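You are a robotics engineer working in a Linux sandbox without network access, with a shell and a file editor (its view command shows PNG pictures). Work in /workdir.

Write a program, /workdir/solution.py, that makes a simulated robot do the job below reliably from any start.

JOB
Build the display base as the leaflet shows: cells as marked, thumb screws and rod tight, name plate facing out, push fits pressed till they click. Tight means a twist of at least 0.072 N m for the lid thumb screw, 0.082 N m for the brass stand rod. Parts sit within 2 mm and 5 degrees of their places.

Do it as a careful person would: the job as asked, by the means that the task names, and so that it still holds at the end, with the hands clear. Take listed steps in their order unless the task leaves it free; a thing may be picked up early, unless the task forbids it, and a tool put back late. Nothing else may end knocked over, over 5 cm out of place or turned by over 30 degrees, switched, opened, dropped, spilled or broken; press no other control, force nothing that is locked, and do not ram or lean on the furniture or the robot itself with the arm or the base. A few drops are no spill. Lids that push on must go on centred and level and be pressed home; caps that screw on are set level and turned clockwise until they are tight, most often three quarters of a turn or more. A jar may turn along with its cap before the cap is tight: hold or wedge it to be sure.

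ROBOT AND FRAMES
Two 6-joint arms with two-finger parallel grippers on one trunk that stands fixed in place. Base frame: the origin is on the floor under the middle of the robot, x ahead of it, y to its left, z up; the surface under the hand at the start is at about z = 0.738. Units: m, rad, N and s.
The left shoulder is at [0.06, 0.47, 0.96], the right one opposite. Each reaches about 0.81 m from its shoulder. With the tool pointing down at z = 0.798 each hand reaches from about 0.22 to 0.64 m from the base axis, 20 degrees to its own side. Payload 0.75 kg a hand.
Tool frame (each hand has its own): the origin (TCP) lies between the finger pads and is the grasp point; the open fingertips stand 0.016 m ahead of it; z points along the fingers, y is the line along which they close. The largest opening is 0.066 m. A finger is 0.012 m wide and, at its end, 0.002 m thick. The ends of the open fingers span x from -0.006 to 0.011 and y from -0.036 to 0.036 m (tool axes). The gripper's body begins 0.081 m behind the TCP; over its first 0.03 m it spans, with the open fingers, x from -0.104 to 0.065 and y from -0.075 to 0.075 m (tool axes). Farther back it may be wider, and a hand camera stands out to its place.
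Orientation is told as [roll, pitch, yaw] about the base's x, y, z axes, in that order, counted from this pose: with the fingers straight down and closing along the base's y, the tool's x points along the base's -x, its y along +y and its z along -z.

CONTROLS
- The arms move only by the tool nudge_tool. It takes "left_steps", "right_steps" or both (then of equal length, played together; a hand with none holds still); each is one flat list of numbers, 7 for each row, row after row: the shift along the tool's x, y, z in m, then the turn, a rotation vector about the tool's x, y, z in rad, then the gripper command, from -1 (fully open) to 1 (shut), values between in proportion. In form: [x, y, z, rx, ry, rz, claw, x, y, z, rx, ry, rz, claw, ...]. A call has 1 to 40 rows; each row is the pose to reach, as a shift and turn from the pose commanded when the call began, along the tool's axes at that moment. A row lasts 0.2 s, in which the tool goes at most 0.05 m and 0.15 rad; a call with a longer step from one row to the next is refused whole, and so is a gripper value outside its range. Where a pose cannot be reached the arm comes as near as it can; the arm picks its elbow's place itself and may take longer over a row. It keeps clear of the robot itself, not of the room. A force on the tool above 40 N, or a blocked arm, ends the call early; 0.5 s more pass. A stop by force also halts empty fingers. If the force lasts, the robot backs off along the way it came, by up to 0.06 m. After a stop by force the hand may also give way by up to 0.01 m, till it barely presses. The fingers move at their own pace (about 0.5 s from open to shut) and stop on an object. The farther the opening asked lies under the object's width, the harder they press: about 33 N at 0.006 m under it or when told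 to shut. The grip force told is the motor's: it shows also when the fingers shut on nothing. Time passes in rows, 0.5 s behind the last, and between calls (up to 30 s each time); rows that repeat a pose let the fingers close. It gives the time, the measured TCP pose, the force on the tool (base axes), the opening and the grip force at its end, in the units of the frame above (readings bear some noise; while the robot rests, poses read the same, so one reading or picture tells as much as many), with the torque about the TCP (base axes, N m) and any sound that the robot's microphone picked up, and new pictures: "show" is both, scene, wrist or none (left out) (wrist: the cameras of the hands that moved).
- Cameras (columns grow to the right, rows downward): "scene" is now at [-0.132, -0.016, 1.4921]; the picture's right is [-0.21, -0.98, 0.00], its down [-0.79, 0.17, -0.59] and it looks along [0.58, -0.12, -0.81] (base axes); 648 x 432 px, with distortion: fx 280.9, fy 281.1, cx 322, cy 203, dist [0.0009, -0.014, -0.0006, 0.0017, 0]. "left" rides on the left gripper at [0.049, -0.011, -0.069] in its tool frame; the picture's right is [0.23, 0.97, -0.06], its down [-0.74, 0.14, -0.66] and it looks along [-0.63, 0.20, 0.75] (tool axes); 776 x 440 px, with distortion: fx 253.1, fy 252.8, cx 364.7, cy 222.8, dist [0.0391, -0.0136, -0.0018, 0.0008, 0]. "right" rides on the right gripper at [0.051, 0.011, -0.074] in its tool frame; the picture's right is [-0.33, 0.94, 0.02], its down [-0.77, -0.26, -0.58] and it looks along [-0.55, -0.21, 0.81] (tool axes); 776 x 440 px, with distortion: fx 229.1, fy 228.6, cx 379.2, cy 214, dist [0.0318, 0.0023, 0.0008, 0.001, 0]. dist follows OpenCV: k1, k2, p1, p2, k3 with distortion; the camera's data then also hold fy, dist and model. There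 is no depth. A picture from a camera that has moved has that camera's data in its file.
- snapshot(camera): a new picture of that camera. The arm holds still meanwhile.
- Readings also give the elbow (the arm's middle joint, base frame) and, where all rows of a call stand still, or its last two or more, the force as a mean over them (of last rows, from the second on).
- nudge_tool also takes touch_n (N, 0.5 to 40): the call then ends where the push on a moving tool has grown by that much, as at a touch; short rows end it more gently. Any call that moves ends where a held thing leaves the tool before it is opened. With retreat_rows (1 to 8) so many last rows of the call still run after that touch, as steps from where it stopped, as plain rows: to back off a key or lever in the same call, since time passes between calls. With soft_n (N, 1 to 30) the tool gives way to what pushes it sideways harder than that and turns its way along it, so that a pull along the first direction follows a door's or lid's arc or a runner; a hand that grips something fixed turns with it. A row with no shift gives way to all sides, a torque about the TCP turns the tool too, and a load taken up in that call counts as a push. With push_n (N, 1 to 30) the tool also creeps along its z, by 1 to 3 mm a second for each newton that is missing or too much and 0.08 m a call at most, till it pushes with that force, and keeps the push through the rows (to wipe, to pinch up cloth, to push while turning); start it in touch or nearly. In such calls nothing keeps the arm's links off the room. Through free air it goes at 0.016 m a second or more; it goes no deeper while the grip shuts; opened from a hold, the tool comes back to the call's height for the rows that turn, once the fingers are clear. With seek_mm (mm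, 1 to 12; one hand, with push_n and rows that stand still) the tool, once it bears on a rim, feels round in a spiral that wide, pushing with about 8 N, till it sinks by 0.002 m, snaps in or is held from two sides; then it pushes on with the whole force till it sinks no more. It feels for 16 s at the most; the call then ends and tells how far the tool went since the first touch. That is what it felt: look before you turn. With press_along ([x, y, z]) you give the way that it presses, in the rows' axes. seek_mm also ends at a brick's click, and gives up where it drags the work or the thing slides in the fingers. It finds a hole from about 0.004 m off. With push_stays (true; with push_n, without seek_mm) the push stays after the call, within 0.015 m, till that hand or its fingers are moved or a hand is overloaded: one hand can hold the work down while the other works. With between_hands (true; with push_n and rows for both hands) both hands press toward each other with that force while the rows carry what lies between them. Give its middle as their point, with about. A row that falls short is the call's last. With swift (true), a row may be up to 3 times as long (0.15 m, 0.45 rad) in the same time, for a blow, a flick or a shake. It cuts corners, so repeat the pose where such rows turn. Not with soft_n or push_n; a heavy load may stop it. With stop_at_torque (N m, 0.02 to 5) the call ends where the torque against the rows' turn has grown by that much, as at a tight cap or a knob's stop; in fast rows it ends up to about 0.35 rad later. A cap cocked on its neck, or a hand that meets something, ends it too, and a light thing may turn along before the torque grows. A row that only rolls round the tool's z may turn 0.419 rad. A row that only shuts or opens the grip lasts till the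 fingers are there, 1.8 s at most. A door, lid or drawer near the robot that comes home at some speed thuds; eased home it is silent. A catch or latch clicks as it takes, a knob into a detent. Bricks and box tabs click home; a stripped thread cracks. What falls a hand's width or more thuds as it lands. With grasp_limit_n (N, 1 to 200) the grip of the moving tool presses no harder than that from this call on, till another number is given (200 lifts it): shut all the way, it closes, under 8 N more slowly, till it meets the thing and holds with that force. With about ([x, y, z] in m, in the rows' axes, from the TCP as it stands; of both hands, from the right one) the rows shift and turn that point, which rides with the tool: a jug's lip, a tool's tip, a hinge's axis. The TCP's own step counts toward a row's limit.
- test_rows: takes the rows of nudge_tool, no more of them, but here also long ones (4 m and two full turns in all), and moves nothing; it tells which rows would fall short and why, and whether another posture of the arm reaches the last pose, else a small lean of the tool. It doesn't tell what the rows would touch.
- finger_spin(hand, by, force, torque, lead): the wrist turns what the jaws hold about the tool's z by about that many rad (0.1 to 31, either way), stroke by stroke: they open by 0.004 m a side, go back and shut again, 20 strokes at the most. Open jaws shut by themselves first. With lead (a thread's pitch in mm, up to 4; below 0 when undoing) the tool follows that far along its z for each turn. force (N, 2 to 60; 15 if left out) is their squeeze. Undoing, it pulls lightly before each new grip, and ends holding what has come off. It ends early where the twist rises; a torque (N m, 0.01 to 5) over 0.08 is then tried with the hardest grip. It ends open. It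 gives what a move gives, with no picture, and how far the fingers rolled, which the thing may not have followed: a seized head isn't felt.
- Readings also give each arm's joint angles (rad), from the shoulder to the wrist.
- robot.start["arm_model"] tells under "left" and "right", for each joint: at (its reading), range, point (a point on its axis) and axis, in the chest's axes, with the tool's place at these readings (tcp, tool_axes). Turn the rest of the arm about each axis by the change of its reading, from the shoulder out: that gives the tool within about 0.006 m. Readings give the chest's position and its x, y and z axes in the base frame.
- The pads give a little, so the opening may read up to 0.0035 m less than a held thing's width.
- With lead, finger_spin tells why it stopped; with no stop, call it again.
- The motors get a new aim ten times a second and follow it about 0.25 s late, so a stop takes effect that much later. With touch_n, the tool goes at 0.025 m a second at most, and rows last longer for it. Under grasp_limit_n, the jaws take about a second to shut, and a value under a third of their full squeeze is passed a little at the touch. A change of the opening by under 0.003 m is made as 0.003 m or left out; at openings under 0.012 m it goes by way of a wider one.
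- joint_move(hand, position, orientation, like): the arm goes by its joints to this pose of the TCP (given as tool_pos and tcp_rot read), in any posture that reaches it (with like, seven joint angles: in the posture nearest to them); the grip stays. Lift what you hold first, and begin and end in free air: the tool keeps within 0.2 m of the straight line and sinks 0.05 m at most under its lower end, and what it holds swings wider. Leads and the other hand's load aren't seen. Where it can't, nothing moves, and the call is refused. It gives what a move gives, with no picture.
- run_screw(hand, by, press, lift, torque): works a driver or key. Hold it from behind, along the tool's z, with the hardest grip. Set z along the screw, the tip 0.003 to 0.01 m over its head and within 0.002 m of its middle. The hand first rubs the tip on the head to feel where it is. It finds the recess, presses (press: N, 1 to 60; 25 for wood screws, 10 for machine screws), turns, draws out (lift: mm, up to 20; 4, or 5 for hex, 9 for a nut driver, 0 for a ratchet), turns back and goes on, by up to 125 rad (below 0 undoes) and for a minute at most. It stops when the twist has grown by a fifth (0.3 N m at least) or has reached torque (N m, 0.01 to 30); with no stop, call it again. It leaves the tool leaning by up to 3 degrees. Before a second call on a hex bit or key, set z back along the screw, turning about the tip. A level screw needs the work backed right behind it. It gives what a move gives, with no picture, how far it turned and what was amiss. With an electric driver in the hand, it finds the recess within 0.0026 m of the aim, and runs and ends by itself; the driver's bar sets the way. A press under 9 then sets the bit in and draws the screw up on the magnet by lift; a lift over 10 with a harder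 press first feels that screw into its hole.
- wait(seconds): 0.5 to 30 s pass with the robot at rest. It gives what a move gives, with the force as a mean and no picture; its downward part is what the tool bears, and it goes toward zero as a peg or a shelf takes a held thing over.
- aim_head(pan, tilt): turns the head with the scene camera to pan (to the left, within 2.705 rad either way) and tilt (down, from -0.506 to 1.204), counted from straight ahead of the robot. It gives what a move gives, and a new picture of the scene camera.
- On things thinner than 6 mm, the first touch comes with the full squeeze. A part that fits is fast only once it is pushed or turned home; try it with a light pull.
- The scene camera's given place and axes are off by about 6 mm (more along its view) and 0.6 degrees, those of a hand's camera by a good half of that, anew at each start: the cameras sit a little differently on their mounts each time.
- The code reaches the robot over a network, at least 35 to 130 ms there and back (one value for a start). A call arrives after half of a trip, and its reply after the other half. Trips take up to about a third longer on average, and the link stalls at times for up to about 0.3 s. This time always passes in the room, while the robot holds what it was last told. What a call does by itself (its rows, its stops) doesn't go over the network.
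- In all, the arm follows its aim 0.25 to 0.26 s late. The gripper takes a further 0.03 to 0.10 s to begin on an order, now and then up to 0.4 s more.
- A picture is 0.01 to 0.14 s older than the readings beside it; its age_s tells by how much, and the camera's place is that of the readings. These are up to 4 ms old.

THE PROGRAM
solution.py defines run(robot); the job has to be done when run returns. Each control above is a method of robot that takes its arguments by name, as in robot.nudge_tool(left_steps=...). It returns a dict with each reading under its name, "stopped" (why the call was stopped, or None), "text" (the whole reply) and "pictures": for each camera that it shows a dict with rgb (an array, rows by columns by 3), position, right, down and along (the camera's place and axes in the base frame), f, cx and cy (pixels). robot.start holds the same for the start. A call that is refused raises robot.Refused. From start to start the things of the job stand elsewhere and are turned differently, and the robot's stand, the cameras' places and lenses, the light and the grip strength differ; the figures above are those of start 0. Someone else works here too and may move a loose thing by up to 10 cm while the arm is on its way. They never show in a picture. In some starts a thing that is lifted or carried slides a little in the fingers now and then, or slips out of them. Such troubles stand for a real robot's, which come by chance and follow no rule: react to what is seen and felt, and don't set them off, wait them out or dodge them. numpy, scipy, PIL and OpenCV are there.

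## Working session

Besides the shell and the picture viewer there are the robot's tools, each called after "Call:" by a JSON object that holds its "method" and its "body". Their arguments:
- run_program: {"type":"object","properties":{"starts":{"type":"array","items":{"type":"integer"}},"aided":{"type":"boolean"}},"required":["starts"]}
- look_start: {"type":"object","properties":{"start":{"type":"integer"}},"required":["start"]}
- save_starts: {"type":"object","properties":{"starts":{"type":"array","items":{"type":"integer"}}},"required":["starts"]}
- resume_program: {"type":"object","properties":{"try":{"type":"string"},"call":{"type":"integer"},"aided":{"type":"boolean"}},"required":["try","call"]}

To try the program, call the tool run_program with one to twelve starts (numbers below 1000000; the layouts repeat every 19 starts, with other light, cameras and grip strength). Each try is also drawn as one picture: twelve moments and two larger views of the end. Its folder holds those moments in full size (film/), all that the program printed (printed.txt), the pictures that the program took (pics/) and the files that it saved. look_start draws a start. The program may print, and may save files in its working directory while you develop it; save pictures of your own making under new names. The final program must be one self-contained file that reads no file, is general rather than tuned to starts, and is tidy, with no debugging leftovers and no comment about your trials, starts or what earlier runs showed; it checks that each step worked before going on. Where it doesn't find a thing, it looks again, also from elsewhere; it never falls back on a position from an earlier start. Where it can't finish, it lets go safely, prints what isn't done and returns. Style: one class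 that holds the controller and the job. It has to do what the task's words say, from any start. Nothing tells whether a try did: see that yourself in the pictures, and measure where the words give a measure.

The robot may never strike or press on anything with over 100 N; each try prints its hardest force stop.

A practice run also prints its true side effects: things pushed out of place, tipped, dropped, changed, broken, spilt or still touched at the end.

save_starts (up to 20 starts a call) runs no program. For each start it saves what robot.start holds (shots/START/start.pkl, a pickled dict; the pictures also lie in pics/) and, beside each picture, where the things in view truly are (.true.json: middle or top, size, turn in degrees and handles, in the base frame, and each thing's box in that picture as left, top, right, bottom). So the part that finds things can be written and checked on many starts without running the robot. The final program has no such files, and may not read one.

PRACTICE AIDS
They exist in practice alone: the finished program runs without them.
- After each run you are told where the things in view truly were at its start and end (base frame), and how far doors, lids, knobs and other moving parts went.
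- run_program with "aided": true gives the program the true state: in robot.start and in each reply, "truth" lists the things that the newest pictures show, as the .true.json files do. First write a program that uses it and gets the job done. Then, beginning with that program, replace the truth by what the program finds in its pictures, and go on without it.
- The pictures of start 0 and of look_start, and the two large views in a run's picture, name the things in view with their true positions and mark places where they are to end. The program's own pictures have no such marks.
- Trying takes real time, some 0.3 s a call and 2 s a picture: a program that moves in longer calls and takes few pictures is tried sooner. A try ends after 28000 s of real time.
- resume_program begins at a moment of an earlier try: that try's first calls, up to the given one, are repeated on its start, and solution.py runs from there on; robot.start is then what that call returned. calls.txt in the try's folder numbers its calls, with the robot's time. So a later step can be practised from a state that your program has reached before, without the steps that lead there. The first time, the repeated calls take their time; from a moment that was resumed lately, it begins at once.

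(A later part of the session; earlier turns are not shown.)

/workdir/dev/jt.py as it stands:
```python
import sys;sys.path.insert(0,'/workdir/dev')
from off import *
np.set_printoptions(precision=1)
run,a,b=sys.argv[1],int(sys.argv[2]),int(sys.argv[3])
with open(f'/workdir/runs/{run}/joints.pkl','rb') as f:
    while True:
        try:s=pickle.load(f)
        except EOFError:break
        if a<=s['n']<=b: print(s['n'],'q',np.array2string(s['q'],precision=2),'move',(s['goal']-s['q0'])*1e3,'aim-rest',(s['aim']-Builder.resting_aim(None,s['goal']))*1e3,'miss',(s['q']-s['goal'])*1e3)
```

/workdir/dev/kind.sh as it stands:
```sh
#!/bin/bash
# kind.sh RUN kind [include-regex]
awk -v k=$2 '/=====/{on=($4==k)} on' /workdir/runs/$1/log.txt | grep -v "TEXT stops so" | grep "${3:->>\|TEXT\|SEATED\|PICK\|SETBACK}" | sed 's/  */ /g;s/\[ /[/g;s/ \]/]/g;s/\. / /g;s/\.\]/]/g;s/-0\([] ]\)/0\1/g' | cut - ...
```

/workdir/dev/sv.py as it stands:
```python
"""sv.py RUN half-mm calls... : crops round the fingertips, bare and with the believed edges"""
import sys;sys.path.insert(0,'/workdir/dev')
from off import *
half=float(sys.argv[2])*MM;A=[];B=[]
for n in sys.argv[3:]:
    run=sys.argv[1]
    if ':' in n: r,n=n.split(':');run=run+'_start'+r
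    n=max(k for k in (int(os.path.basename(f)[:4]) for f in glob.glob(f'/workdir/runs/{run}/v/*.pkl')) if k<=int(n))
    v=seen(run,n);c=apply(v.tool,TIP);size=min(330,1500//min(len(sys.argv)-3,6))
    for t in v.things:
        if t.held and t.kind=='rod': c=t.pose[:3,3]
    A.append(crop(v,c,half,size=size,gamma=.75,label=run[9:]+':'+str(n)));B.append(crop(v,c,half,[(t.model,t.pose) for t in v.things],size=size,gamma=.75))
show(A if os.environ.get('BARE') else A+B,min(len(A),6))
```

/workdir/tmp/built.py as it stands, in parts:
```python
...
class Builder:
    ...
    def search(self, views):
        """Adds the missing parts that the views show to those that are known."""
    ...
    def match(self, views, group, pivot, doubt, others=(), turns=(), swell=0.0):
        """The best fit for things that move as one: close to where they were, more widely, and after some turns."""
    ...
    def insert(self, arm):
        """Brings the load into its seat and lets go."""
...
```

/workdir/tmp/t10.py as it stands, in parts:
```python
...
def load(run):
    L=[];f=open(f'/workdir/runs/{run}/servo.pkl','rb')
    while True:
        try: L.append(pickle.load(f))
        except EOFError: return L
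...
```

View /workdir/tmp/a.png

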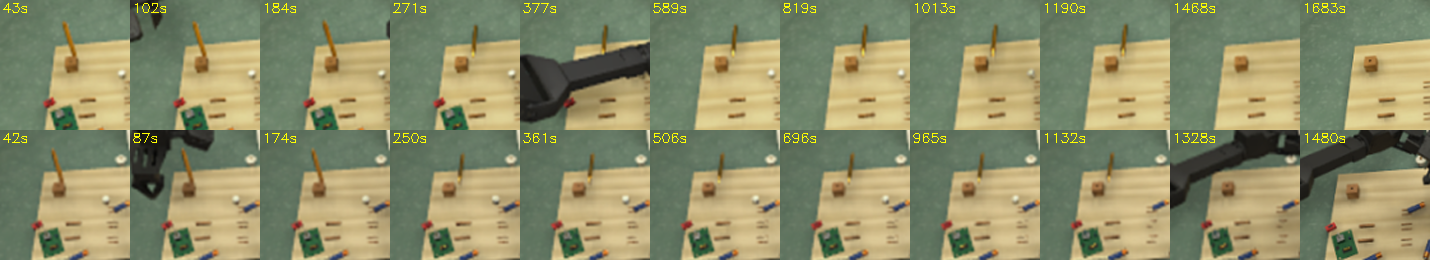

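```bash
cd /workdir && awk -F'[][]' '$2>=600 && $2<=649' runs/039_start45/log.txt | grep -v "observe mat" | cut -c1-170
```

```text
[600] follow r 6 to [ 41.3 -20.4  97.6] miss [-0.6  1.3  0.9  0.2 -0.2  0. ] F [ 1.2  1.8 -3.7]
[600] ===== 11 plate t 2657 sim 1361
[601] follow r 32 to [ 263.6 -127.9   69.3] miss [ 0.3  1.2 -0.4  0.1  0.3 -0. ] F [ 5.9  1.2 -2.7]
[602] fit plate 0.94 119 [-0.2 -0.1 -0.  -0.9 -0.3 -0.1] crop 115
[602] LETTERS 1.0 0.007 0.115
[603] follow r 27 to [ 262.3 -168.6   79.4] miss [ 0.8 -0.1 -1.5 -0.1 -0.5 -0.1] F [ 3.4  2.8 -2.2]
[604] fit plate 0.92 108 [-0.2  0.6 -0.1  4.8 -0.9 -0.1] crop 116
[604] LETTERS -1.0 0.000 0.000
[604] PLATE text faces [0. 1. 0.] up [-0. -0.  1.]
[604] PICK plate right cost 0.07 True [ 0.   0.  17.6] 6.5 tilt [0, 0] at [ 253.8 -139.7    0.4]
[605] follow r 19 to [ 249.3 -140.9   72.3] miss [-0.5 -0.3 -0.4 -0.  -0.2  0.1] F [-1.8 -0.3  1.3]
[606] fit plate 0.85 104 [ 0.5 -0.2  0.  -0.8 -0.1  0. ] crop 117
[607] follow r 6 to [ 251.5 -142.5   44.3] miss [ 0.8 -2.  -1.4 -0.4 -0.1 -0.2] F [-2.2 -1.4  2.4]
[608] follow r 2 to [ 251.4 -139.    45.6] miss [ 0.7  1.5 -0.1  0.2 -0.2  0.4] F [ 0.5  0.6 -3.8]
[609] follow r 1 to [ 250.8 -140.2   45.6] miss [ 0.2  0.3  0.   0.  -0.   0.1] F [-0.8 -0.3 -0.8]
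[610] follow r 5 to [ 250.1 -140.6   28.1] miss [-0.5 -0.1  0.4 -0.1 -0.1 -0. ] F [0.2 0.2 2.4]
[611] fit plate 0.77 248 [-0.6  0.1  0.1 -0.9  0.2  0.2] crop 118
[612] grip 0.0 -> 1.8 33.7
[613] follow r 7 to [ 251.1 -140.8   71.2] miss [ 0.9 -0.2 -1.8 -0.1 -0.2 -0.1] F [ 0.4  0.4 -4.2]
[614] held plate 0.84 89 [ -2.9   0.    0.8  -0.2 -13.8  -2.3] crop 119
[615] follow r 33 to [-32.7 -49.1  97.6] miss [ 0.4 -1.  -1.   0.   0.1 -0.1] F [-0.5 -0.8  1.5]
[616] observe box 0.85 459 [-0.2  1.   0.1] [-0.3 -0.  -0. ]
[616] held plate 0.96 92 [-0.1 -0.1  0.   0.2  0.8  0.6] crop 120
[617] follow r 5 to [-32.8 -47.2  74.4] miss [ 0.8 -0.1 -0.4  0.  -0.3  0.2] F [-5.1 -6.3  1.1]
[618] observe box 0.70 415 [0.2 0.1 0.2] [-0.1  0.   0. ]
[618] held plate 0.99 90 [ 0.3 -0.2  0.7  1.   3.1  0.7] crop 121
[619] follow r 5 to [-33.1 -46.4  71.8] miss [ 0.6  0.8 -0.7 -0.1 -0.   0. ] F [-5.8 -6.3  0.8]
[620] follow r 1 to [-33.  -46.4  72.1] miss [ 0.6  0.6  0.2  0.2 -0.2  0. ] F [ 3.1  2.6 -1.5]
[621] follow r 1 to [-33.  -46.4  72.1] miss [ 0.6  0.6 -0.1  0.2 -0.2  0. ] F [-1.2 -0.8 -0.7]
[621] >> above [ 0.7  0.7 10.3 -0.1 -0.   0. ] w 1.8 F [-1.2 -0.8 -0.7] 
[622] follow r 4 to [-34.2 -47.4  65.5] miss [-0.5 -0.3  0.5 -0.   0.1  0. ] F [-3.1 -3.4  2.7]
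[623] follow r 3 to [-34.2 -47.5  64.7] miss [-0.5 -0.4  3.7  0.   0.1  0.3] F [-2.5 -1.7  5.6]
[623] >> lowered [-0.6 -0.4  2.9  0.   0.1  0.3] w 1.8 F [-2.5 -1.7  5.6] 
[624] observe box 0.64 422 [-0.2  0.  -0. ] [-0.  0. -0.]
[624] held plate 1.00 59 [-0.   0.  -0.   0.1  0.4 -0.3] crop 122
[625] follow r 5 to [-33.3 -47.4  72.2] miss [ 0.6 -0.3 -1.8 -0.  -0.2 -0.1] F [ 8.2  7.3 -3.1]
[626] follow r 1 to [-34.5 -46.6  72.4] miss [-0.6  0.6  0.1  0.1  0.1 -0.2] F [ 4.5  3.5 -0.2]
[627] follow r 1 to [-34.5 -46.4  75.3] miss [-0.6  0.8  3.1  0.3 -0.   0.5] F [-4.  -4.4 -0.5]
[628] follow r 3 to [-34.2 -47.   70.6] miss [-0.3  0.1  0.6 -0.2 -0.1 -0.3] F [1.3 0.7 1.3]
[629] >> rub 2 [ 3.2 -0.1  7.4 -0.1  4.1  0. ] w 1.8 F [-5.8 -6.   0.5] 
[630] >> rub 2 [ 2.9 -0.2  4.1 -0.4 -0.4  0.1] w 1.8 F [-7.5 -8.4  0.4] 
[630] >> above [ 2.9 -0.2  4.1 -0.4 -0.4  0.1] w 1.8 F [-7.5 -8.4  0.4] 
[631] follow r 3 to [-32.8 -47.7  64.2] miss [ 1.  -0.5  2.7 -0.1 -0.2  0.3] F [-3.2 -4.3  6.4]
[631] >> lowered [ 1.1 -0.6  2.4 -0.1 -0.2  0.3] w 1.8 F [-3.2 -4.3  6.4] 
[632] >> press_home 6 [ 0.8 -0.6  1.9 -0.  -0.1  0.3] w 1.8 F [-3.1 -2.8  9.1] 
[633] >> press_home 9 [ 0.7 -0.4  1.8 -0.  -0.1  0.3] w 1.8 F [-6.6 -6.3 16.9] 
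[634] >> press_home 11 [ 0.5 -0.3  1.8 -0.  -0.1  0.2] w 1.8 F [-1.5 -2.6 17. ] 
[635] >> press 1 [ 0.6 -0.4  2.   0.1 -0.1  0.5] w 1.8 F [-3.5 -3.4  1.1] 
[636] observe box 0.66 424 [0.1 0.2 0.1] [-0.   0.1 -0.1]
[636] held plate 1.00 60 [-0.   0.  -0.2  0.  -0.2  0. ] crop 123
[636] ENTERED True [ 0.4 -0.6  1.9  0.2 -0.2  0.4] TRUE [-37.4 -39.7  49. ] yaw -88.0 tilt 8 box [0.484, -0.065] -88.0
[637] grip 13.0 -> 12.7 0.1
[638] follow r 6 to [-33.4 -47.3  98. ] miss [ 0.   0.3 -0.9  0.1  0.1  0. ] F [ 0.9  0.8 -3.2]
[639] grip 50.0 -> 49.8 0.1
[640] observe box 0.79 748 [ 0.  -1.2 -0.2] [-0.1 -0.2  0.1]
[641] follow r 18 to [-14.6 -78.3  98. ] miss [ 0.1 -0.6 -0.5 -0.1  0.1  0.2] F [-1.3  0.   1.7]
[642] observe box 0.74 786 [-0.2 -0.1 -0.2] [-0.  -0.1  0.1]
[642] fit plate 0.87 154 [ 0.4  0.3  2.2 -1.2  7.6 -0.6] crop 124
[642] SEATED False [-1.1  0.   3.1] tilt 7.7 TRUE [-37.4 -39.7  49. ] yaw -88.0 tilt 8 box [0.484, -0.065] -88.0
[642] SETBACK the plate does not sit in its place place<build
[643] >> press 0 [-18.1 -74.7  82.4] w 65.8 F [ 0.6  0.  -0.9]
[644] grip 71.8 -> 65.8 0.0
[645] follow r 7 to [-13.8 -77.7 136.3] miss [-0.2  0.6 -1.7  0.1 -0.2 -0.1] F [ 2.   1.6 -4.4]
[646] follow r 19 to [-27.1 -70.2 152.3] miss [-0.4  0.3 -0.7  0.1 -0.2 -0.1] F [-4.8 -5.9 -0.7]
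[647] observe box 0.83 507 [ 0.2 -0.   0.1] [-0.3 -0.1  0.1]
[648] follow r 16 to [ -3.3 -33.4 148.3] miss [-1.   0.6  0.4  0.4  0.   0.1] F [1.5 0.1 2.2]
[649] observe box 0.86 638 [-0.3  0.1  0. ] [-0.1 -0.   0. ]
[649] fit plate 0.98 89 [-0.2 -0.1  0.2  0.5 -0.8 -0.3] crop 125
[649] SEATED True [-0. -0.  1.] tilt 1.0 TRUE [-37.4 -39.7  49. ] yaw -88.0 tilt 8 box [0.484, -0.065] -88.0
[649] ===== 12 rod t 2782 sim 1457
[649] PICK rod left cost 0.71 True [ 0.   0.  48.9] 9.0 tilt [-30, -30] at [-338.6   49.2    2.3]
```

```bash
cd /workdir && awk -F'[][]' '$2>=296 && $2<=330' runs/039_start51/log.txt | grep -v "observe " | cut -c1-170;  python dev/jt.py 039_start51 308 317 | cut -c1-60
```

```text
[296] follow r 30 to [-78.7  -2.   95.4] miss [ 0.1  0.7  0.2 -0.1 -0.2  0.1] F [0.  0.2 2.2]
[297] held screw 0.91 131 [-0.   0.1  0.  -0.  -0.1  0. ] crop 59
[298] follow r 5 to [-76.1  -2.7  72. ] miss [ 0.8 -0.7  0.8  0.1  0.1  0.3] F [1.  0.8 2.4]
[299] held screw 0.73 134 [-0.   0.1 -0.1  0.8  1.4 -0.5] crop 60
[300] follow r 7 to [-74.9  -5.   64.5] miss [ 0.4 -0.7 -1.8 -0.3 -0.4  0.1] F [ 6.4  7.9 -4.1]
[301] follow r 1 to [-75.8  -3.5  65.6] miss [-0.3  0.8  0.3  0.2  0.3 -0. ] F [ 5.   4.6 -1.4]
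[302] follow r 1 to [-74.6  -5.1  64.1] miss [ 0.8 -0.9 -0.8 -0.2 -0.2 -0.1] F [ 0.6 -0.2 -1. ]
[303] follow r 2 to [-74.6  -5.6  60.4] miss [ 0.7 -1.3 -1.9 -0.2 -0.2  0.1] F [0.4 1.3 1.8]
[304] >> rub 2 [ 1.4 -1.4  7.4  3.8  6.8  0. ] w 13.9 F [-1.9 -2.1  1.6] 
[305] >> rub 2 [ 1.9 -0.8  6.1 -0.2 -0.  -0.2] w 13.9 F [-4.5 -7.3  0.7] 
[305] >> above [ 1.9 -0.8  6.1 -0.2 -0.  -0.2] w 13.9 F [-4.5 -7.3  0.7] 
[306] follow r 3 to [-76.1  -3.2  58.1] miss [ 0.8  0.1  3.8 -0.2  0.2 -0.5] F [ -8.9 -10.6   7.8]
[306] >> lowered [ 0.8  0.1  5.4 -0.2  0.2 -0.5] w 13.9 F [ -8.9 -10.6   7.8] 
[307] >> press 1 [ 0.9 -0.1  5.4 -0.4  0.3 -0.6] w 13.9 F [0.1 0.5 0.8] 
[308] held screw 0.86 121 [-0.5  1.5 -3.2 -2.  16.9  2.1] crop 61
[308] ENTERED False [  4.3  -4.4   9.3 -11.4 -12.5  -1. ] TRUE [-82.    2.3  38. ] yaw -39.0 tilt 19 box [0.45, -0.024] -87.0
[309] follow r 4 to [-75.1  -4.3  66. ] miss [ 0.6 -0.9 -1.6 -0.4 -0.3 -0.1] F [ 1.2  2.2 -5.4]
[310] held screw 0.67 136 [-0.2  0.2 -0.3  0.4  1.6 -0.5] crop 62
[310] held screw 0.65 86 [-1.9 -0.5  2.8  1.4 -1.1 -1.5] crop 63
[311] follow r 8 to [-73.4  -4.1  62.2] miss [ 0.6 -0.5 -0.9 -0.2 -0.4  0. ] F [ 5.7  8.7 -4.2]
[312] follow r 1 to [-74.5  -2.5  63.9] miss [-0.5  1.1  1.   0.3  0.4 -0.1] F [ 2.2  2.4 -0.3]
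[313] follow r 1 to [-73.4  -3.8  62.2] miss [ 0.6 -0.2 -0.8 -0.2 -0.3 -0.2] F [ 1.2  3.1 -1.9]
[314] follow r 2 to [-73.5  -4.3  59.6] miss [ 0.5 -0.7  0.5 -0.1  0.   0. ] F [-0.8  1.4  2.2]
[315] >> rub 2 [-0.3 -0.3 10.9 -4.4 -6.9  0.2] w 13.9 F [-4.9 -6.6  4.7] 
[316] >> rub 2 [-0.9  0.1 11.6 -0.7 -1.2  0.4] w 13.9 F [ 1.7  2.5 -0.5] 
[316] >> above [-0.9  0.1 11.6 -0.7 -1.2  0.4] w 13.9 F [ 1.7  2.5 -0.5] 
[316] SETBACK the right arm can't reach that far slide<lower<drag_in<thread_in<insert<place<build
[316] ENTERED False [-0.9  0.1 11.6 -0.7 -1.2  0.4] TRUE [-82.9   4.3  45. ] yaw -38.0 tilt 7 box [0.45, -0.024] -87.0
[317] follow r 6 to [-74.3  -3.9  93.3] miss [-0.1  0.  -1.1  0.1 -0.2  0.1] F [ 1.   1.  -4.7]
[318] follow r 31 to [ -20.9 -125.    60.8] miss [ 0.6  0.1  0.2 -0.  -0.  -0.1] F [0.6 0.6 2.4]
[319] held screw 0.80 101 [ 0.4 -0.3 -0.2 -0.5  5.8  0.7] crop 64
[320] follow r 6 to [ -21.6 -124.2   46.6] miss [ 0.9  0.3  0.2 -0.2  0.  -0.4] F [-3.6 -5.4  1.3]
[321] follow r 7 to [ -23.  -125.5   25.1] miss [-0.5 -1.   5.2 -0.1  0.   0.3] F [-2.3 -3.8  8.8]
[322] >> press 0 [  38.2 -121.8  -13.9  -86.7   25.6 -128.6] w 13.9 F [1.2 0.9 0.1] 
[323] grip 20.3 -> 19.9 0.1
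[324] follow r 6 to [ -23.  -124.5   61.3] miss [-0.4  1.   1.1  0.2  0.1  0.2] F [ 1.1  0.1 -3.8]
[325] follow r 10 to [   0.1 -136.5  141.6] miss [-0.2  0.2 -0.4  0.2 -0.3 -0.1] F [ 5.   4.9 -1.8]
[327] follow r 12 to [ -51.6 -162.7  145.4] miss [-0.3 -0.4  0.8 -0.  -0.1  0.1] F [-2.6 -5.9  0.2]
[329] follow r 15 to [ -43.1 -125.6  156.6] miss [-0.6  0.8  1.4  0.2  0.   0.2] F [1.6 2.  1.3]
[330] SEARCH 3 [('screw', -31, -125, 5)]
[330] ===== 7 screw t 1511 sim 698
[330] PICK screw right cost 1.26 True [ 0.   0.  19.3] 3.5 tilt [33, -38] at [ -41.9 -124.8    1.2]
309 q [ 0.91  0.88  1.08  0.16  0.67 -0.36] move [  0.1 -14.
311 q [ 0.9   0.81  1.3   0.36  0.36 -0.61] move [  -6.6  -6
312 q [ 0.9   0.81  1.3   0.37  0.34 -0.62] move [ 0.   0.  
313 q [ 0.9   0.81  1.3   0.36  0.35 -0.6 ] move [ 0.   0.  
314 q [ 0.9   0.81  1.3   0.39  0.34 -0.64] move [ -0.4   6.
317 q [ 0.89  0.74  1.39  0.69  0.25 -0.94] move [   0.3  -6
```

```bash
cd /workdir && export OMP_NUM_THREADS=1 OPENBLAS_NUM_THREADS=1 && python dev/sv.py 039 45 45:611 45:614 45:618 45:636 45:642
```

```text
(no output)
```

View /workdir/tmp/a.png

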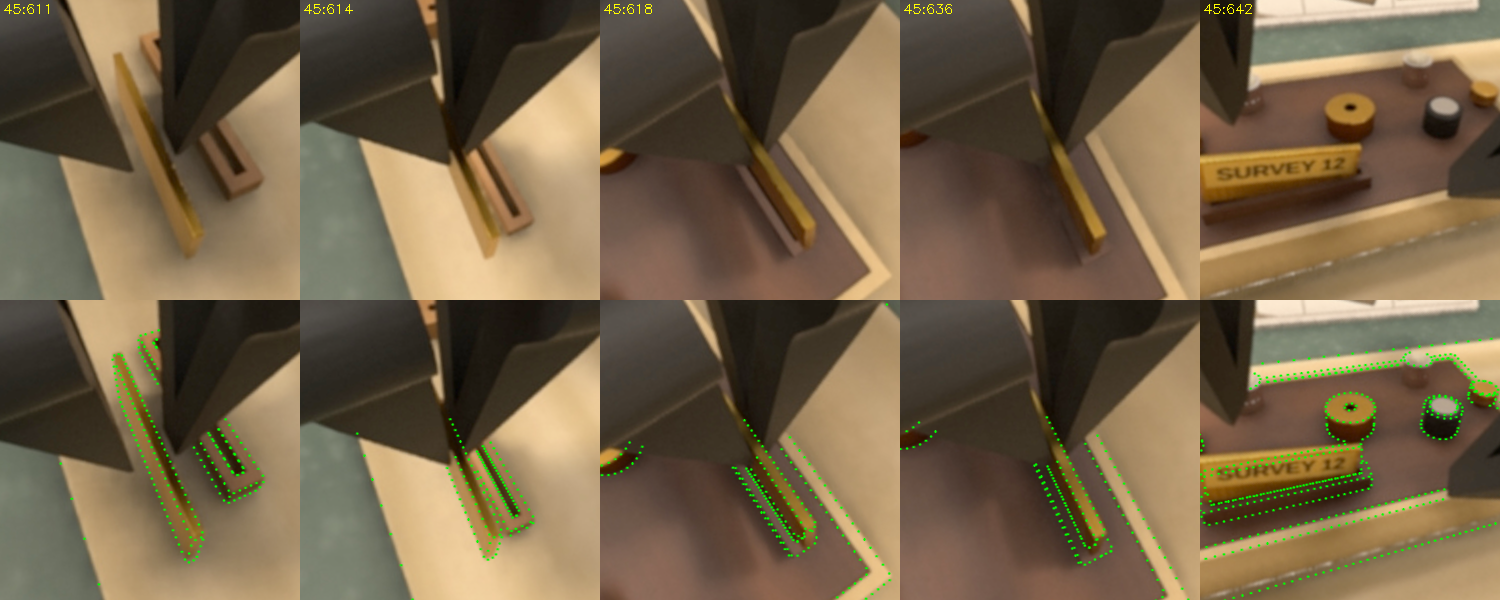

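```bash
cd /workdir && cat > tmp/y2.py <<'E'
import glob,re,sys
import numpy as np
kind=sys.argv[1]
for d in sorted(glob.glob('runs/03[4-9]_start*')+glob.glob('runs/04*_start*')):
    try: L=open(d+'/log.txt').read().splitlines()
    except: continue
    out=[];on=False
    for l in L:
        if '=====' in l: on=kind in l
        if not on: continue
        m=re.match(r'\[(\d+)\] held \w+ (\S+) (\d+) \[(.*?)\]',l)
        if m: v=np.array(m.group(4).split(),float);out.append('%.0f'%v[4])
        if 'PICK' in l: out.append('|P'+re.search(r'tilt (\[.*?\])',l).group(1).replace(' ',''))
        if 'ENTERED' in l or 'SEATED' in l: t=re.search(r'tilt (\d+) box',l);out.append(l.split()[1][0]+l.split()[2][0]+'(%s)'%(t and t.group(1)))
    if out: print(d[5:].replace('_start',':'),*out)
E
python tmp/y2.py plate
```

```text
035:19 |P[0,0] 2 1 -0 9 ST(8)
035:20 |P[0,0] -1 0 -0 -0 ST(0)
035:22 |P[8,7] 1 -0 -2 -1 ST(0)
035:30 |P[0,0] -2 3 -1 -10 ST(0)
035:32 |P[-8,-7] 0 0 -0 -3 ST(0)
035:33 |P[0,0] 2 5 -4 0 ST(0)
035:34 |P[22,22] -1 -3 2 14 ST(0)
036:21 |P[0,0] 1 0 |P[-45,45] -1 1 |P[-1,0] 6 -8 |P[-45,45] 2 -0 |P[44,-45] |P[-51,38] |P[45,-45] |P[-49,45] -1 1 |P[-31,60] 1 -1 -0 -5 ET(7) ST(7)
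036:24 |P[-7,-7] -1 -2 -0 -2 -0 ET(0) ST(0)
036:25 |P[1,0] |P[-1,0] -0 5 |P[-45,45] 19 -13 -8 -11 ET(3) ST(0)
036:31 |P[0,0] 1 0 0 -0 -0 ET(0) ST(0)
036:36 |P[0,0] -1 0 -0 -1 ET(0) ST(0)
036:37 |P[0,0] -1 2 -1 -1 ET(0) ST(0)
036:38 |P[0,0] -0 1 -0 2 -1 ET(1) ST(0)
039:39 |P[0,0] -0 1 1 2 ET(2) ST(0)
039:42 |P[0,0] -0 1 -0 -0 ET(1) ST(0)
039:45 |P[0,0] -14 1 3 0 -0 ET(8) SF(8) ST(8)
039:46 |P[0,0] -0 -0 -1 -1 ET(1) ST(0)
039:47 |P[0,0] -0 0 0 -0 -1 ET(1) ST(0)
039:51 |P[-8,-7] -2 0 -0 0 -1 ET(0) ST(0)
039:52 |P[0,0] 0 -1 -0 -2 ET(0) ST(0)
```

```bash
cd /workdir && bash dev/kind.sh 036_start21 plate 'PICK|held|>>|ENTERED|SEATED|fit' 170 | tail -22; grep -h -i "plate" runs/036_start21/printed.txt | cut -c1-200; ls runs/036_start21/pics | tail -3; cat dev/rep.py | head -30
```

```text
927_right.png
929_right.json
929_right.png
"""rep.py RUNNO: calls per step and the setbacks"""
import sys,glob,re
for f in sorted(glob.glob(f'/workdir/runs/{sys.argv[1]}_*/log.txt')):
    L=open(f).read().splitlines();S=[(int(l.split(']')[0][1:]),l.split()[3]) for l in L if '=====' in l];end=int(L[-1].split()[-1]) if L[-1].startswith('saved') else 0
    print('==',f.split('/')[-2],*[f'{k[:2]}{b-a}' for (a,k),(b,_) in zip(S,S[1:]+[(end,0)])])
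    for l in L:
        if re.search('SETBACK|GIVE|Error|AGAIN|heard.*(pop|thud|crack)',l): print('   ',re.sub(r'stopped in row.*?hand\):|\(the readings.*?measured one|; the commanded pose is now the measured one|<build','',re.sub(' +',' ',l)).replace('SETBACK ','')[:170])
```

```bash
cd /workdir && cat dev/kind.sh; awk '/=====/{on=($0~/plate/)} on' runs/036_start21/log.txt | grep -E 'PICK|held|>>|ENTERED|SEATED|fit' | cut -c1-170 | tail -19; python - <<'E'
import pickle,glob,re
f=sorted(glob.glob('/workdir/runs/036_start21/state_[0-9]*.pkl'),key=lambda s:int(re.findall(r'(\d+).pkl',s)[0]))[-1]
import sys;sys.path.insert(0,'/workdir/dev')
d=pickle.load(open(f,'rb'));print([ (t['name'],t.get('centre'),t.get('tilt'),t.get('size'),t.get('foot_top_z')) for t in d['_truth'] if 'plate' in t['name'] or 'lid'==t['name'][-3:]])
E
```

```text
#!/bin/bash
# kind.sh RUN kind [include-regex]
awk -v k=$2 '/=====/{on=($4==k)} on' /workdir/runs/$1/log.txt | grep -v "TEXT stops so" | grep "${3:->>\|TEXT\|SEATED\|PICK\|SETBACK}" | sed 's/  */ /g;s/\[ /[/g;s/ \]/]/g;s/\. / /g;s/\.\]/]/g;s/-0\([] ]\)/0\1/g' | cut -c1-${4:-130}
[704] held plate 0.91 150 [ 0.1 -0.   0.   0.9  1.2 -0. ] crop 142
[707] >> press 0 [ -50.1 -116.2    4.3] w 57.0 F [ 0.6 -1.4  0.9]
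[711] fit plate 0.84 104 [-0.1 -0.2 -0.3 -4.   0.7  1.1] crop 143
[711] PICK plate right cost 4.73 True [ 0.   0.  15.1] -4.5 tilt [-31, 60] at [ -66.9 -116.9    1.7]
[714] fit plate 1.00 120 [ 0.2  0.6  0.1  2.9 -4.2 -0.9] crop 144
[718] fit plate 0.96 270 [ 0.2 -0.   0.3  0.5  0.6 -0.3] crop 145
[722] held plate 0.92 193 [-0.4  0.1 -0.3 -0.1  0.9 -0.7] crop 146
[724] held plate 0.97 193 [ 0.2  0.  -0.1 -0.3 -1.2 -0.3] crop 147
[726] held plate 0.98 193 [-0.1  0.   0.1  0.  -0.4 -0. ] crop 148
[726] >> above [-0.2 -0.  13.  -0.1 -0.1  0.2] w 57.0 F [-0.8 -0.3  1.8] 
[729] >> lowered [-0.5  0.4  0.5  0.6 -0.2  0.3] w 57.0 F [-2.5 -3.   7.7] 
[730] >> press_home 6 [-0.6  0.8  0.4  0.4 -0.2  0.1] w 57.0 F [-4.9 -8.3 12.9] 
[731] >> press_home 9 [-0.8  1.4  0.   0.2  0.2  0.1] w 57.0 F [-2.8 -5.6 15.1] 
[732] >> press_home 12 [-0.4  2.1 -3.2 -0.4 -0.   0.6] w 57.4 F [-1.7 -4.2 17.5] 
[733] >> press 1 [-0.5  2.  -3.2 -0.4 -0.1  0.6] w 57.4 F [-2.  -2.6  1.8] 
[734] held plate 0.96 132 [ 1.7  0.1 -1.1 -0.3 -4.8  0.5] crop 149
[734] ENTERED True [-0.7  0.9 -1.1 -5.3  0.2  0. ] TRUE [-34.6 -36.4  43. ] yaw -89.0 tilt 7 box [0.429, -0.054] -89.0
[740] fit plate 0.97 162 [-0.2 -0.7 -1.4  3.8  0.   0.1] crop 150
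[740] SEATED True [-0.2  0.  -0.5] tilt 3.8 TRUE [-34.7 -38.4  43. ] yaw -89.0 tilt 7 box [0.429, -0.054] -89.0Traceback (most recent call last):
  File "<stdin>", line 4, in <module>
TypeError: string indices must be integers, not 'str'
```

```bash
cd /workdir && cat > dev/rg.sh <<'E'
#!/bin/bash
# rg.sh RUN from to [exclude] [width]
awk -F'[][]' -v a=$2 -v b=$3 '$2>=a && $2<=b' /workdir/runs/$1/log.txt | grep -Ev "${4:-observe }" | sed 's/  */ /g;s/\[ /[/g;s/ \]/]/g;s/\. / /g;s/\.\]/]/g;s/-0\([] ]\)/0\1/g' | cut -c1-${5:-150}
E
bash dev/rg.sh 039_start47 258 283 "observe mat"; echo; bash dev/rg.sh 039_start47 352 372 "observe mat"; grep -h "SEATED" -B1 runs/03[69]*/log.txt | grep -A1 "fit plate" | grep -o "SEATED.*tilt [0-9.]* TRUE" | awk '{print $(NF-1)}' | tr '\n' ' '
```

```text
[258] follow l 7 to [-41.4 -106.5 61.8] miss [-0.6 0 -0.6 -0.1 0.2 0.3] F [-0.9 -0.3 -3.5]
[259] held screw 0.97 156 [0 0 0.3 0.1 -0.2 -0.1] crop 48
[260] follow l 26 to [68.1 -3.1 92.6] miss [-0.6 -0.3 -1 -0.2 0.1 -0.1] F [0 -1.4 1.6]
[261] observe box 0.79 273 [0 0 0] [0 0 0]
[261] held screw 0.86 157 [0 0 -0.1 0 0.8 0] crop 49
[262] follow l 5 to [67.8 -2 69] miss [-0.6 0.9 -0.6 0.1 0.2 0] F [1.4 -2.4 2.8]
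[263] observe box 0.82 347 [-1.4 0.1 -0.1] [-0.9 0.3 0.2]
[263] held screw 0.82 163 [0 0 -0.1 0 0.4 0] crop 50
[264] follow l 7 to [65.1 -4.4 62] miss [-0.7 -1.2 -2.4 0 0.4 0] F [5.5 -7.4 -4.6]
[265] follow l 2 to [65.7 -2.8 64.3] miss [-0.1 0.4 -0.1 0.1 0.2 -0.2] F [-0.7 0.4 -3.4]
[266] follow l 1 to [66.6 -3.1 65.2] miss [0.7 0 0.8 -0.3 -0.5 0.2] F [-1.7 0.9 -0.1]
[267] follow l 3 to [67.3 -3.6 61.7] miss [1.5 -0.4 1.2 0.1 -0.2 -0.3] F [-0.2 1.1 3.9]
[268] >> rub 2 [-1.1 -1.6 10 1.8 -7.4 0.1] w 13.5 F [7.3 -8.1 -3.2] 
[269] >> rub 2 [-1.9 -1.7 7.2 -0.7 0.1 0.3] w 13.5 F [-4.2 6.2 2.5] 
[269] >> above [-1.9 -1.7 7.2 -0.7 0.1 0.3] w 13.5 F [-4.2 6.2 2.5] 
[270] TEXT stopped in row 4 (left hand): the force on the tool passed its limit at 40 N (the readings are from after the stop); the commanded pose is 
[270] follow l 3 to [66.8 -4.3 54.2] miss [-0.8 -1.6 0.2 0 0.3 -0.4] F [0.3 -1.4 0.2]
[270] SETBACK the left arm was stopped in row 4 (left hand): the force on the tool passed its limit at 40 N (the readings are from after the stop); th
[270] ENTERED True [-0.9 -1.6 2.9 0 0.3 -0.4] TRUE [76 -0.3 34] yaw 111.0 tilt 0 box [0.404, -0.026] -89.0
[271] >> press 0 [-1 -1.8 2.9 -0.2 0.1 -0.3] w 13.3 F [-0.1 -1.5 -0.9] 
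[272] grip 19.3 -> 19.4 0.1
[273] follow l 7 to [64.5 -2.5 91.8] miss [-2.2 1.7 -2.4 -0.5 -0.1 0.4] F [1.5 -2.2 -4.3]
[275] follow l 28 to [-586.1 -160.1 283.2] miss [0 0.4 0.2 0 0 0.2] F [3.6 1.2 1.6]
[277] follow r 28 to [43.6 -8.8 136.3] miss [-1.2 1.5 -0.3 0 0.3 0.3] F [-3.9 -6.5 -0.1]
[278] observe box 0.85 696 [1.2 -0.9 -0.4] [-0.7 -0.1 0.1]
[279] follow r 16 to [63.3 -40.9 132.9] miss [0.1 1.2 -0.7 0 -0.1 0.1] F [3.7 4.5 -2.9]
[280] observe box 0.88 663 [-0.1 0.1 0] [-0.6 -0.1 0.1]
[280] fit screw 0.83 64 [0.1 0.1 0.4 -0.3 0.5 0] crop 51
[280] SEATED True [0 0 3.4] tilt 0.5 TRUE [76 -0.3 34] yaw 112.0 tilt 0 box [0.404, -0.026] -89.0
[280] ===== 7 screw t 1146 sim 564
[280] ROUTE screw True cpu 5
[280] PICK screw right cost 2.41 False [0 0 18.6] 3.5 tilt [1, -20] at [325.7 -22.6 7.7]
[282] follow r 55 to [338.8 -41.3 65.4] miss [-1 -0.9 0.6 -0.1 -0.1 0] F [3.8 0.7 -3.2]
[283] fit screw 0.83 171 [8.8 -12.1 0.1 -1.6 -1.1 -0.8] crop 52
[283] MOVED screw [8.8 -12.1 0.1 -1.6 -1.1 -0.8]

[352] >> twist 2 [73 -4.4 37.6] w 13.4 F [6.3 8.8 0.1]
[352] NOTE 4.09 0.022 tip z 37.6 TRUE [76 0.7 32] yaw -68.0 tilt 0 box [0.403, -0.026] -89.0
[353] >> twist 2 [72.3 -2.3 37.3] w 13.4 F [9.7 10.2 -0.5]
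[353] NOTE 4.09 0.082 tip z 37.3 TRUE [76 0.7 32] yaw -162.0 tilt 0 box [0.403, -0.026] -89.0
[354] >> press 0 [72.3 -2.3 37.3] w 13.4 F [2.6 3.8 -0.6]
[355] follow r 32 to [75.9 -4.4 54.1] miss [0.5 0.7 0.4 0 0.1 -0.4] F [-2.1 -1.6 1]
[356] observe box 0.57 509 [0 0 0] [0 0 0]
[356] AGAIN False [0 0 0]
[356] fit screw 0.75 111 [0.1 0.1 -1.2 -0.2 0.2 0] crop 66
[357] grip 0.0 -> 13.3 24.0
[358] >> twist 2 [74.7 -1.6 37.3] w 13.3 F [-5.7 -6.8 8.5]
[358] NOTE 2.94 0.012 tip z 37.3 TRUE [76 0.7 32] yaw 116.0 tilt 0 box [0.403, -0.026] -89.0
[359] >> twist 2 [73.6 -3.9 36.9] w 13.5 F [4.7 5.1 0]
[359] NOTE 2.94 0.146 tip z 36.9 TRUE [76 0.7 32] yaw -9.0 tilt 0 box [0.403, -0.026] -89.0
[360] >> press 0 [73.6 -3.9 36.9] w 13.5 F [1 1.6 0.6]
[361] follow r 26 to [75.4 -5 51.7] miss [-0.4 0.3 -0.8 0 0.1 0.2] F [-2.4 -2.4 1.5]
[362] observe box 0.55 502 [0 0 0] [0 0 0]
[362] AGAIN False [0 0 0]
[362] fit screw 0.64 114 [0.3 0.1 -0.4 -0.2 0.3 0] crop 67
[363] grip 0.0 -> 13.5 24.1
[364] TEXT stopped in row 10 (right hand): the held thing left the tool; the commanded pose is now the measured one
[364] >> twist 2 [65.8 -12.5 35.5] w 0.0 F [-3.1 -2.3 0.1]
[364] SETBACK the right arm was stopped in row 10 (right hand): the held thing left the tool; the commanded pose is now the measured one halted<send<b
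[365] >> press 0 [66 -12.5 35.5] w 0.0 F [3.4 4.1 -0.5]
[366] grip 6.0 -> 6.0 0.1
[367] follow r 7 to [63.1 -15.2 90.4] miss [0 -0.4 -1.3 0.1 0 0] F [2.5 2.9 -2.8]
[369] follow r 9 to [66.2 5.3 143.1] miss [-0.3 -0.2 1.7 0.1 0.2 0.1] F [0.7 0 -4.2]
[370] observe box 0.91 752 [1.3 -0.2 0] [-0.2 0 0.1]
[371] follow r 29 to [96.7 4.4 136.9] miss [-1.4 1.4 -0.7 0.3 0.2 0] F [1 -0.1 1.1]
[372] observe box 0.95 370 [0.3 0.2 -0.1] [-0.4 0 -0.1]
[372] fit screw 0.89 57 [0 -0.1 -0.4 0.2 0.1 0] crop 68
[372] SEATED True [0 0 2.6] tilt 0.2 TRUE [76 0.7 32] yaw -10.0 tilt 0 box [0.404, -0.027] -89.0
[372] SWING right 340 tilt 0 z 32
3.8 0.8 0.8 1.2 2.4 0.2 2.4 0.4 0.4 7.7 1.0 2.2 0.7 0.7 1.2 
```

```bash
cd /workdir && bash dev/kind.sh 039_start45 mount 'PICK\|held\|lowered\|rub\|press 1\|ENTERED\|SETB\|TEXT' 140 | head -60
```

```text
[858] PICK mount left cost 1.01 True [0 0 17.1] 6.0 tilt [-37, -38] at [-119.5 96.5 0.1]
[867] held mount 0.67 234 [0 0 0.1 0 0.6 0] crop 160
[867] held mount 0.67 196 [-0.2 0 0.3 0.1 0.5 -0.1] crop 161
[869] held mount 0.72 236 [-0.1 -0.3 -0.1 0.8 0 -0.6] crop 162
[872] held mount 0.72 236 [0 0 0 0.1 0.1 -0.1] crop 163
[876] >> lowered [0.8 1.4 9.7 0.3 -0.4 0.2] w 29.5 F [-0.3 -1.3 5.4] 
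[877] >> rub 4 [-1 -0.6 9.7 -0.1 0.2 0] w 29.5 F [7.4 -8.3 3.4] 
[878] >> rub 4 [-1.6 -1.1 9.7 -0.1 0.1 0.1] w 29.5 F [6.4 -9 3.3] 
[883] >> press 1 [-2.2 -1.3 9.1 -0.6 0.3 0.5] w 29.5 F [-2 2.3 0.9] 
[884] held mount 0.77 233 [-0.2 -0.1 -0.2 0.8 -0.6 -0.6] crop 164
[884] ENTERED False [-1.3 -1.6 9.5 -1.2 -0.8 0.4] TRUE [-2.9 2.1 166] yaw -21.0 tilt 1 box [0.484, -0.064] -88.0
[886] held mount 0.78 234 [0 0 0 0 -0.1 0] crop 165
[890] >> lowered [0.5 0 9.4 0.4 -0.6 0.4] w 29.5 F [1.1 -1.2 7.7] 
[891] >> rub 4 [-0.5 -0.7 9.7 -0.2 0.4 -0.1] w 29.5 F [5.5 -8.2 2.5] 
[892] >> rub 4 [-0.4 -0.2 9.7 -0.2 0.5 0] w 29.5 F [1.8 -0.4 1] 
[897] >> press 1 [-2.5 -1.7 9.8 -0.4 0.6 0.1] w 29.5 F [0.4 0.4 0.5] 
[898] held mount 0.76 234 [-0.2 0 -0.1 0.2 -1 -0.2] crop 166
[898] ENTERED False [-1.6 -1.3 10.2 -0.2 -0.4 0] TRUE [-2.9 2.1 167] yaw -22.0 tilt 1 box [0.484, -0.064] -88.0
[900] held mount 0.72 234 [0 0 0 0 0 0] crop 167
[904] >> lowered [3.3 1.5 11 0.2 -0.9 0.3] w 29.5 F [-6.1 8.3 6.3] 
[905] >> rub 4 [-0.6 -1.9 11 -0.2 0.2 0] w 29.5 F [8.2 -10.9 3.3] 
[906] >> rub 4 [-1.2 -3 10.9 -0.5 0.5 0] w 29.5 F [-1.4 -0.3 2.5] 
[907] >> press 1 [-1.3 -3.1 10.9 -0.6 0.4 0.1] w 29.5 F [4.5 -5.1 2.1] 
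[908] held mount 0.76 228 [0.9 0.1 0.9 -0.5 1.6 0.4] crop 168
[908] ENTERED False [-1.9 -3.1 9.7 -0.9 2.1 0.1] TRUE [-3 0.1 167] yaw -23.0 tilt 2 box [0.484, -0.064] -88.0
[910] held mount 0.76 228 [0 0 0 0 0 0] crop 169
[914] >> lowered [-0.8 -0.6 9.6 0.2 -0.7 0] w 29.5 F [1.6 -2.5 7.2] 
[915] >> rub 4 [-1.2 -1 9.7 -0.4 -0.1 0] w 29.5 F [8.7 -11.6 3.3] 
[916] >> rub 4 [-1.5 -1.3 9.7 -0.5 0 0] w 29.5 F [6.6 -8.6 3.2] 
[921] >> press 1 [-4.7 -3.1 8.8 -1.3 0.1 0.6] w 29.5 F [-0.8 2 1.1] 
[922] held mount 0.78 224 [-0.8 0 -0.2 0.7 -6.8 -0.5] crop 170
[922] ENTERED False [-2.9 -2.3 9.5 1.5 -6.2 0.5] TRUE [-5 0.2 166] yaw -23.0 tilt 6 box [0.484, -0.064] -88.0
[924] held mount 0.76 224 [0 0 0 0 -0.1 0] crop 171
[928] >> lowered [3.5 2 9.8 0.4 -0.6 -0.1] w 29.5 F [9.9 -13.5 2.8] 
[929] >> rub 4 [-1.6 -0.8 9.4 0 0.3 -0.2] w 29.5 F [7.9 -10.8 4.3] 
[930] >> rub 4 [-1.3 -0.9 9.5 -0.2 0.2 -0.1] w 29.5 F [-1 1.3 0.5] 
[935] >> press 1 [-4.1 -2.4 9 -0.2 0.6 0.3] w 29.5 F [0.9 -1 2.8] 
[936] held mount 0.79 221 [-0.8 0 -0.2 0.2 -7.6 -0.1] crop 172
[936] ENTERED False [-3.5 0.8 9.7 3.6 -6 0.2] TRUE [-4 1.1 166] yaw -23.0 tilt 8 box [0.484, -0.064] -88.0
[937] SETBACK the mount does not find its seat insert<place<build
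[937] ENTERED False [-3.7 1.2 12.6 3.7 -5.9 0.1] TRUE [-4 1.1 169] yaw -23.0 tilt 8 box [0.484, -0.064] -88.0
[940] held mount 0.82 222 [0 0 0 -0.1 -0.1 0] crop 173
[953] PICK mount left cost 0.99 True [0 0 17.1] 6.0 tilt [-36, -38] at [-120.9 99 0.8]
[962] held mount 0.64 226 [0.2 0 -0.2 0.5 0.6 -0.4] crop 176
[962] held mount 0.66 193 [0.3 0 -0.6 0.4 0.7 -0.3] crop 177
[964] held mount 0.69 227 [-0.1 -0.1 -0.1 0.4 -0.4 -0.3] crop 178
[964] held mount 0.69 192 [0.1 -0.1 -0.3 0.3 -0.4 -0.2] crop 179
[966] held mount 0.77 227 [0 -0.1 -0.1 0.2 0 -0.1] crop 180
[970] >> lowered [0.7 0.8 3.5 0.2 0.1 0.1] w 29.8 F [8.9 -10.3 -0.6] 
[976] >> press 1 [-2 0 1 -0.1 0.5 -0.5] w 29.7 F [-3.3 4.1 0.6] 
[977] held mount 0.79 226 [-1.3 -0.3 -1 1.7 -4.7 -1.2] crop 181
[977] ENTERED True [-0.2 -0.2 2.6 0.5 -4.6 -0.7] TRUE [-1 0 160] yaw -52.0 tilt 5 box [0.484, -0.064] -88.0
[994] TEXT heard: snap
[995] >> press 1 [-6.7 -4.5 168.1] w 11.5 F [-6.6 -5.9 -0.6]
```

```bash
cd /workdir && bash dev/kind.sh 039_start46 cap 'PICK\|held\|lowered\|grip 0\|ENTERED\|SETB\|TEXT\|SEARCH\|fit cap' 135 | head -80
```

```text
[513] PICK cap left cost 2.8 False [0 0 10.3] 1.0 tilt [-8, -8] at [-384 36.8 1.4]
[516] fit cap 0.68 74 [0.7 -0.9 0 -0.6 0 3.4] crop 101
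[519] fit cap 0.52 179 [-0.2 0.1 0.1 0.3 0 1.5] crop 102
[520] grip 0.0 -> 13.3 32.8
[520] SETBACK the fingers missed the cap pick<fetch<place<build
[529] SEARCH 3 [('cap', -382, 44, 1)]
[529] PICK cap left cost 2.43 False [0 0 7.5] 5.0 tilt [15, 15] at [-389 44.1 1.1]
[532] fit cap 0.61 85 [-0.7 0 0 0 -0.4 0.1] crop 103
[535] fit cap 0.50 123 [3.6 -0.2 0.2 0 2.6 0.3] crop 104
[536] grip 0.0 -> 17.6 33.0
[538] held cap 0.51 127 [-3.3 -0.2 -0.7 0 -1.8 0] crop 105
[538] held cap 0.45 74 [-3.2 0 -0.8 0 1.4 -0.1] crop 106
[540] held cap 0.60 116 [0.1 0 -0.5 0 0.3 0.1] crop 107
[540] held cap 0.67 75 [0.2 0 -0.7 0 1.1 0] crop 108
[546] PICK cap right cost 1.4 True [0 0 7.5] 5.0 tilt [-45, 45] at [-128.3 -120.2 9.4]
[549] fit cap 0.58 103 [3.7 1.8 -0.2 0 0.2 1.3] crop 109
[552] fit cap 0.57 212 [0.3 -0.3 0.3 0 -0.1 -1.6] crop 110
[553] grip 0.0 -> 17.6 32.3
[555] held cap 0.44 133 [-1.4 0.3 -0.2 0.3 -3.4 0.3] crop 111
[555] held cap 0.45 86 [-1.9 0.1 0.7 0.1 -3.2 0.2] crop 112
[557] held cap 0.54 134 [0.6 0.2 -0.1 0 1.2 0] crop 113
[557] held cap 0.54 86 [0.1 0 0.6 0 1.6 0] crop 114
[559] held cap 0.57 132 [-0.1 0 0.1 -0.1 0.4 -0.2] crop 115
[559] held cap 0.56 85 [-0.1 0 0.2 -0.1 1 -0.1] crop 116
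[562] >> lowered [0.1 0.1 10.8 0.1 0.2 0.1] w 17.6 F [-10.6 -6.8 11.2] 
[570] held cap 0.53 133 [0 0 0.1 -0.1 0.6 -0.1] crop 117
[570] held cap 0.53 86 [0 0 0.1 -0.1 1 -0.1] crop 118
[570] ENTERED False [-2.7 2.7 10.9 1.4 0.4 -0.8] TRUE [41 -13 50] yaw 54.0 tilt 180 box [0.437, -0.181] -90.0
[572] held cap 0.57 134 [0 0 0.1 -0.2 0.7 -0.2] crop 119
[572] held cap 0.56 86 [-0.1 0 0.1 -0.1 1.3 -0.1] crop 120
[576] >> lowered [-0.7 0.9 10.6 0.5 0.5 -0.5] w 17.6 F [-8.5 -5.3 10.7] 
[584] held cap 0.53 134 [0 0 0.1 0 0.9 -0.1] crop 121
[584] held cap 0.52 86 [0 0 0.2 0 1.2 0] crop 122
[584] ENTERED False [-1.3 3.8 10.7 1.1 0.7 -0.7] TRUE [42 -12 50] yaw 54.0 tilt 179 box [0.437, -0.181] -90.0
[586] held cap 0.58 132 [0 0 0 -0.2 1.3 -0.2] crop 123
[586] held cap 0.56 86 [0 0 0.1 -0.1 1.9 -0.1] crop 124
[590] >> lowered [-0.3 2.3 10.4 0 0.4 0] w 17.6 F [-11 -6.4 11.5] 
[598] held cap 0.55 132 [0 0 0 -0.3 1.2 -0.3] crop 125
[598] held cap 0.54 86 [0.1 0 0 -0.2 1.4 -0.2] crop 126
[598] ENTERED False [-1 2.4 10.7 0.7 0.6 -0.6] TRUE [42 -13 50] yaw 55.0 tilt 179 box [0.437, -0.181] -90.0
[600] held cap 0.56 132 [0.1 0 0 -0.1 1.3 -0.1] crop 127
[600] held cap 0.56 86 [0 0 0.1 -0.1 1.8 -0.1] crop 128
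[603] >> lowered [-0.5 -2 10.8 -0.1 0.3 -0.1] w 17.6 F [-10.2 -6.3 11.5] 
[611] held cap 0.52 131 [0.4 0 -0.2 -0.2 1.9 -0.2] crop 129
[611] held cap 0.51 85 [0.3 0 -0.1 -0.1 1.9 -0.1] crop 130
[611] ENTERED False [-1.7 3 10.7 -0.9 0.9 -0.4] TRUE [42 -13 50] yaw 55.0 tilt 179 box [0.438, -0.181] -90.0
[613] held cap 0.56 131 [0 0 0.1 -0.1 0.2 -0.1] crop 131
[613] held cap 0.57 85 [-0.1 0 0.3 -0.1 1 -0.1] crop 132
[617] >> lowered [-1 4.4 10.8 0.4 0.4 -0.1] w 17.6 F [-6.4 -3.6 11.4] 
[625] held cap 0.54 131 [0 0 0.1 -0.1 0 -0.1] crop 133
[625] held cap 0.53 86 [-0.1 0 0.1 -0.1 0.2 -0.1] crop 134
[625] ENTERED False [-1.2 1.2 10.7 0.6 0.6 -0.3] TRUE [42 -15 50] yaw 55.0 tilt 180 box [0.438, -0.181] -90.0
[626] SETBACK the cap does not find its seat insert<place<build
[626] ENTERED False [-0.8 1 17.3 0.5 0.4 -0.3] TRUE [42 -15 57] yaw 55.0 tilt 180 box [0.438, -0.181] -90.0
[629] held cap 0.49 131 [-0.1 0.1 0 -0.1 1.5 -0.1] crop 135
[629] held cap 0.47 85 [-0.3 0 0.3 -0.1 1.4 -0.1] crop 136
[640] SEARCH 3 [('cap', -119, -119, 8)]
[640] PICK cap right cost 1.54 True [0 0 7.5] 3.0 tilt [-45, 45] at [-126.2 -118.8 8.1]
[642] fit cap 0.63 87 [0 0.9 0 0 0.6 0] crop 137
[642] PICK cap right cost 1.95 True [0 0 7.5] 3.0 tilt [29, -60] at [-114.3 -117.1 7.2]
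[644] fit cap 0.95 61 [1.5 -0.4 0 0 0.1 0.2] crop 138
[650] fit cap 0.87 141 [0.1 0.2 0.1 0 0.3 0.1] crop 139
[651] grip 0.0 -> 17.6 32.9
[653] held cap 0.91 98 [0.7 -0.2 -1.1 -0.6 6.6 1.1] crop 140
[655] held cap 0.92 99 [0 -0.1 0 -0.1 0.4 0.3] crop 141
[657] held cap 0.91 99 [0.1 0 0 -0.1 0.3 0.1] crop 142
[661] >> lowered [-0.5 0.1 3.5 -0.3 0.4 0.1] w 17.6 F [-4.1 -2.5 10.8] 
[664] TEXT heard: snap
[666] held cap 0.00 0 [-0.3 -0.1 -0.2 0.2 0.5 -0.1] crop 143
[666] held cap 0.00 0 [0 0 0 0 0 0] crop 144
[666] SETBACK the cap has shifted in the fingers check_hold<insert<place<build
[666] ENTERED True [-0.8 0.1 -0.5 -0.2 -0.1 0] TRUE [43 -15 40] yaw -113.0 tilt 2 box [0.438, -0.181] -90.0
```

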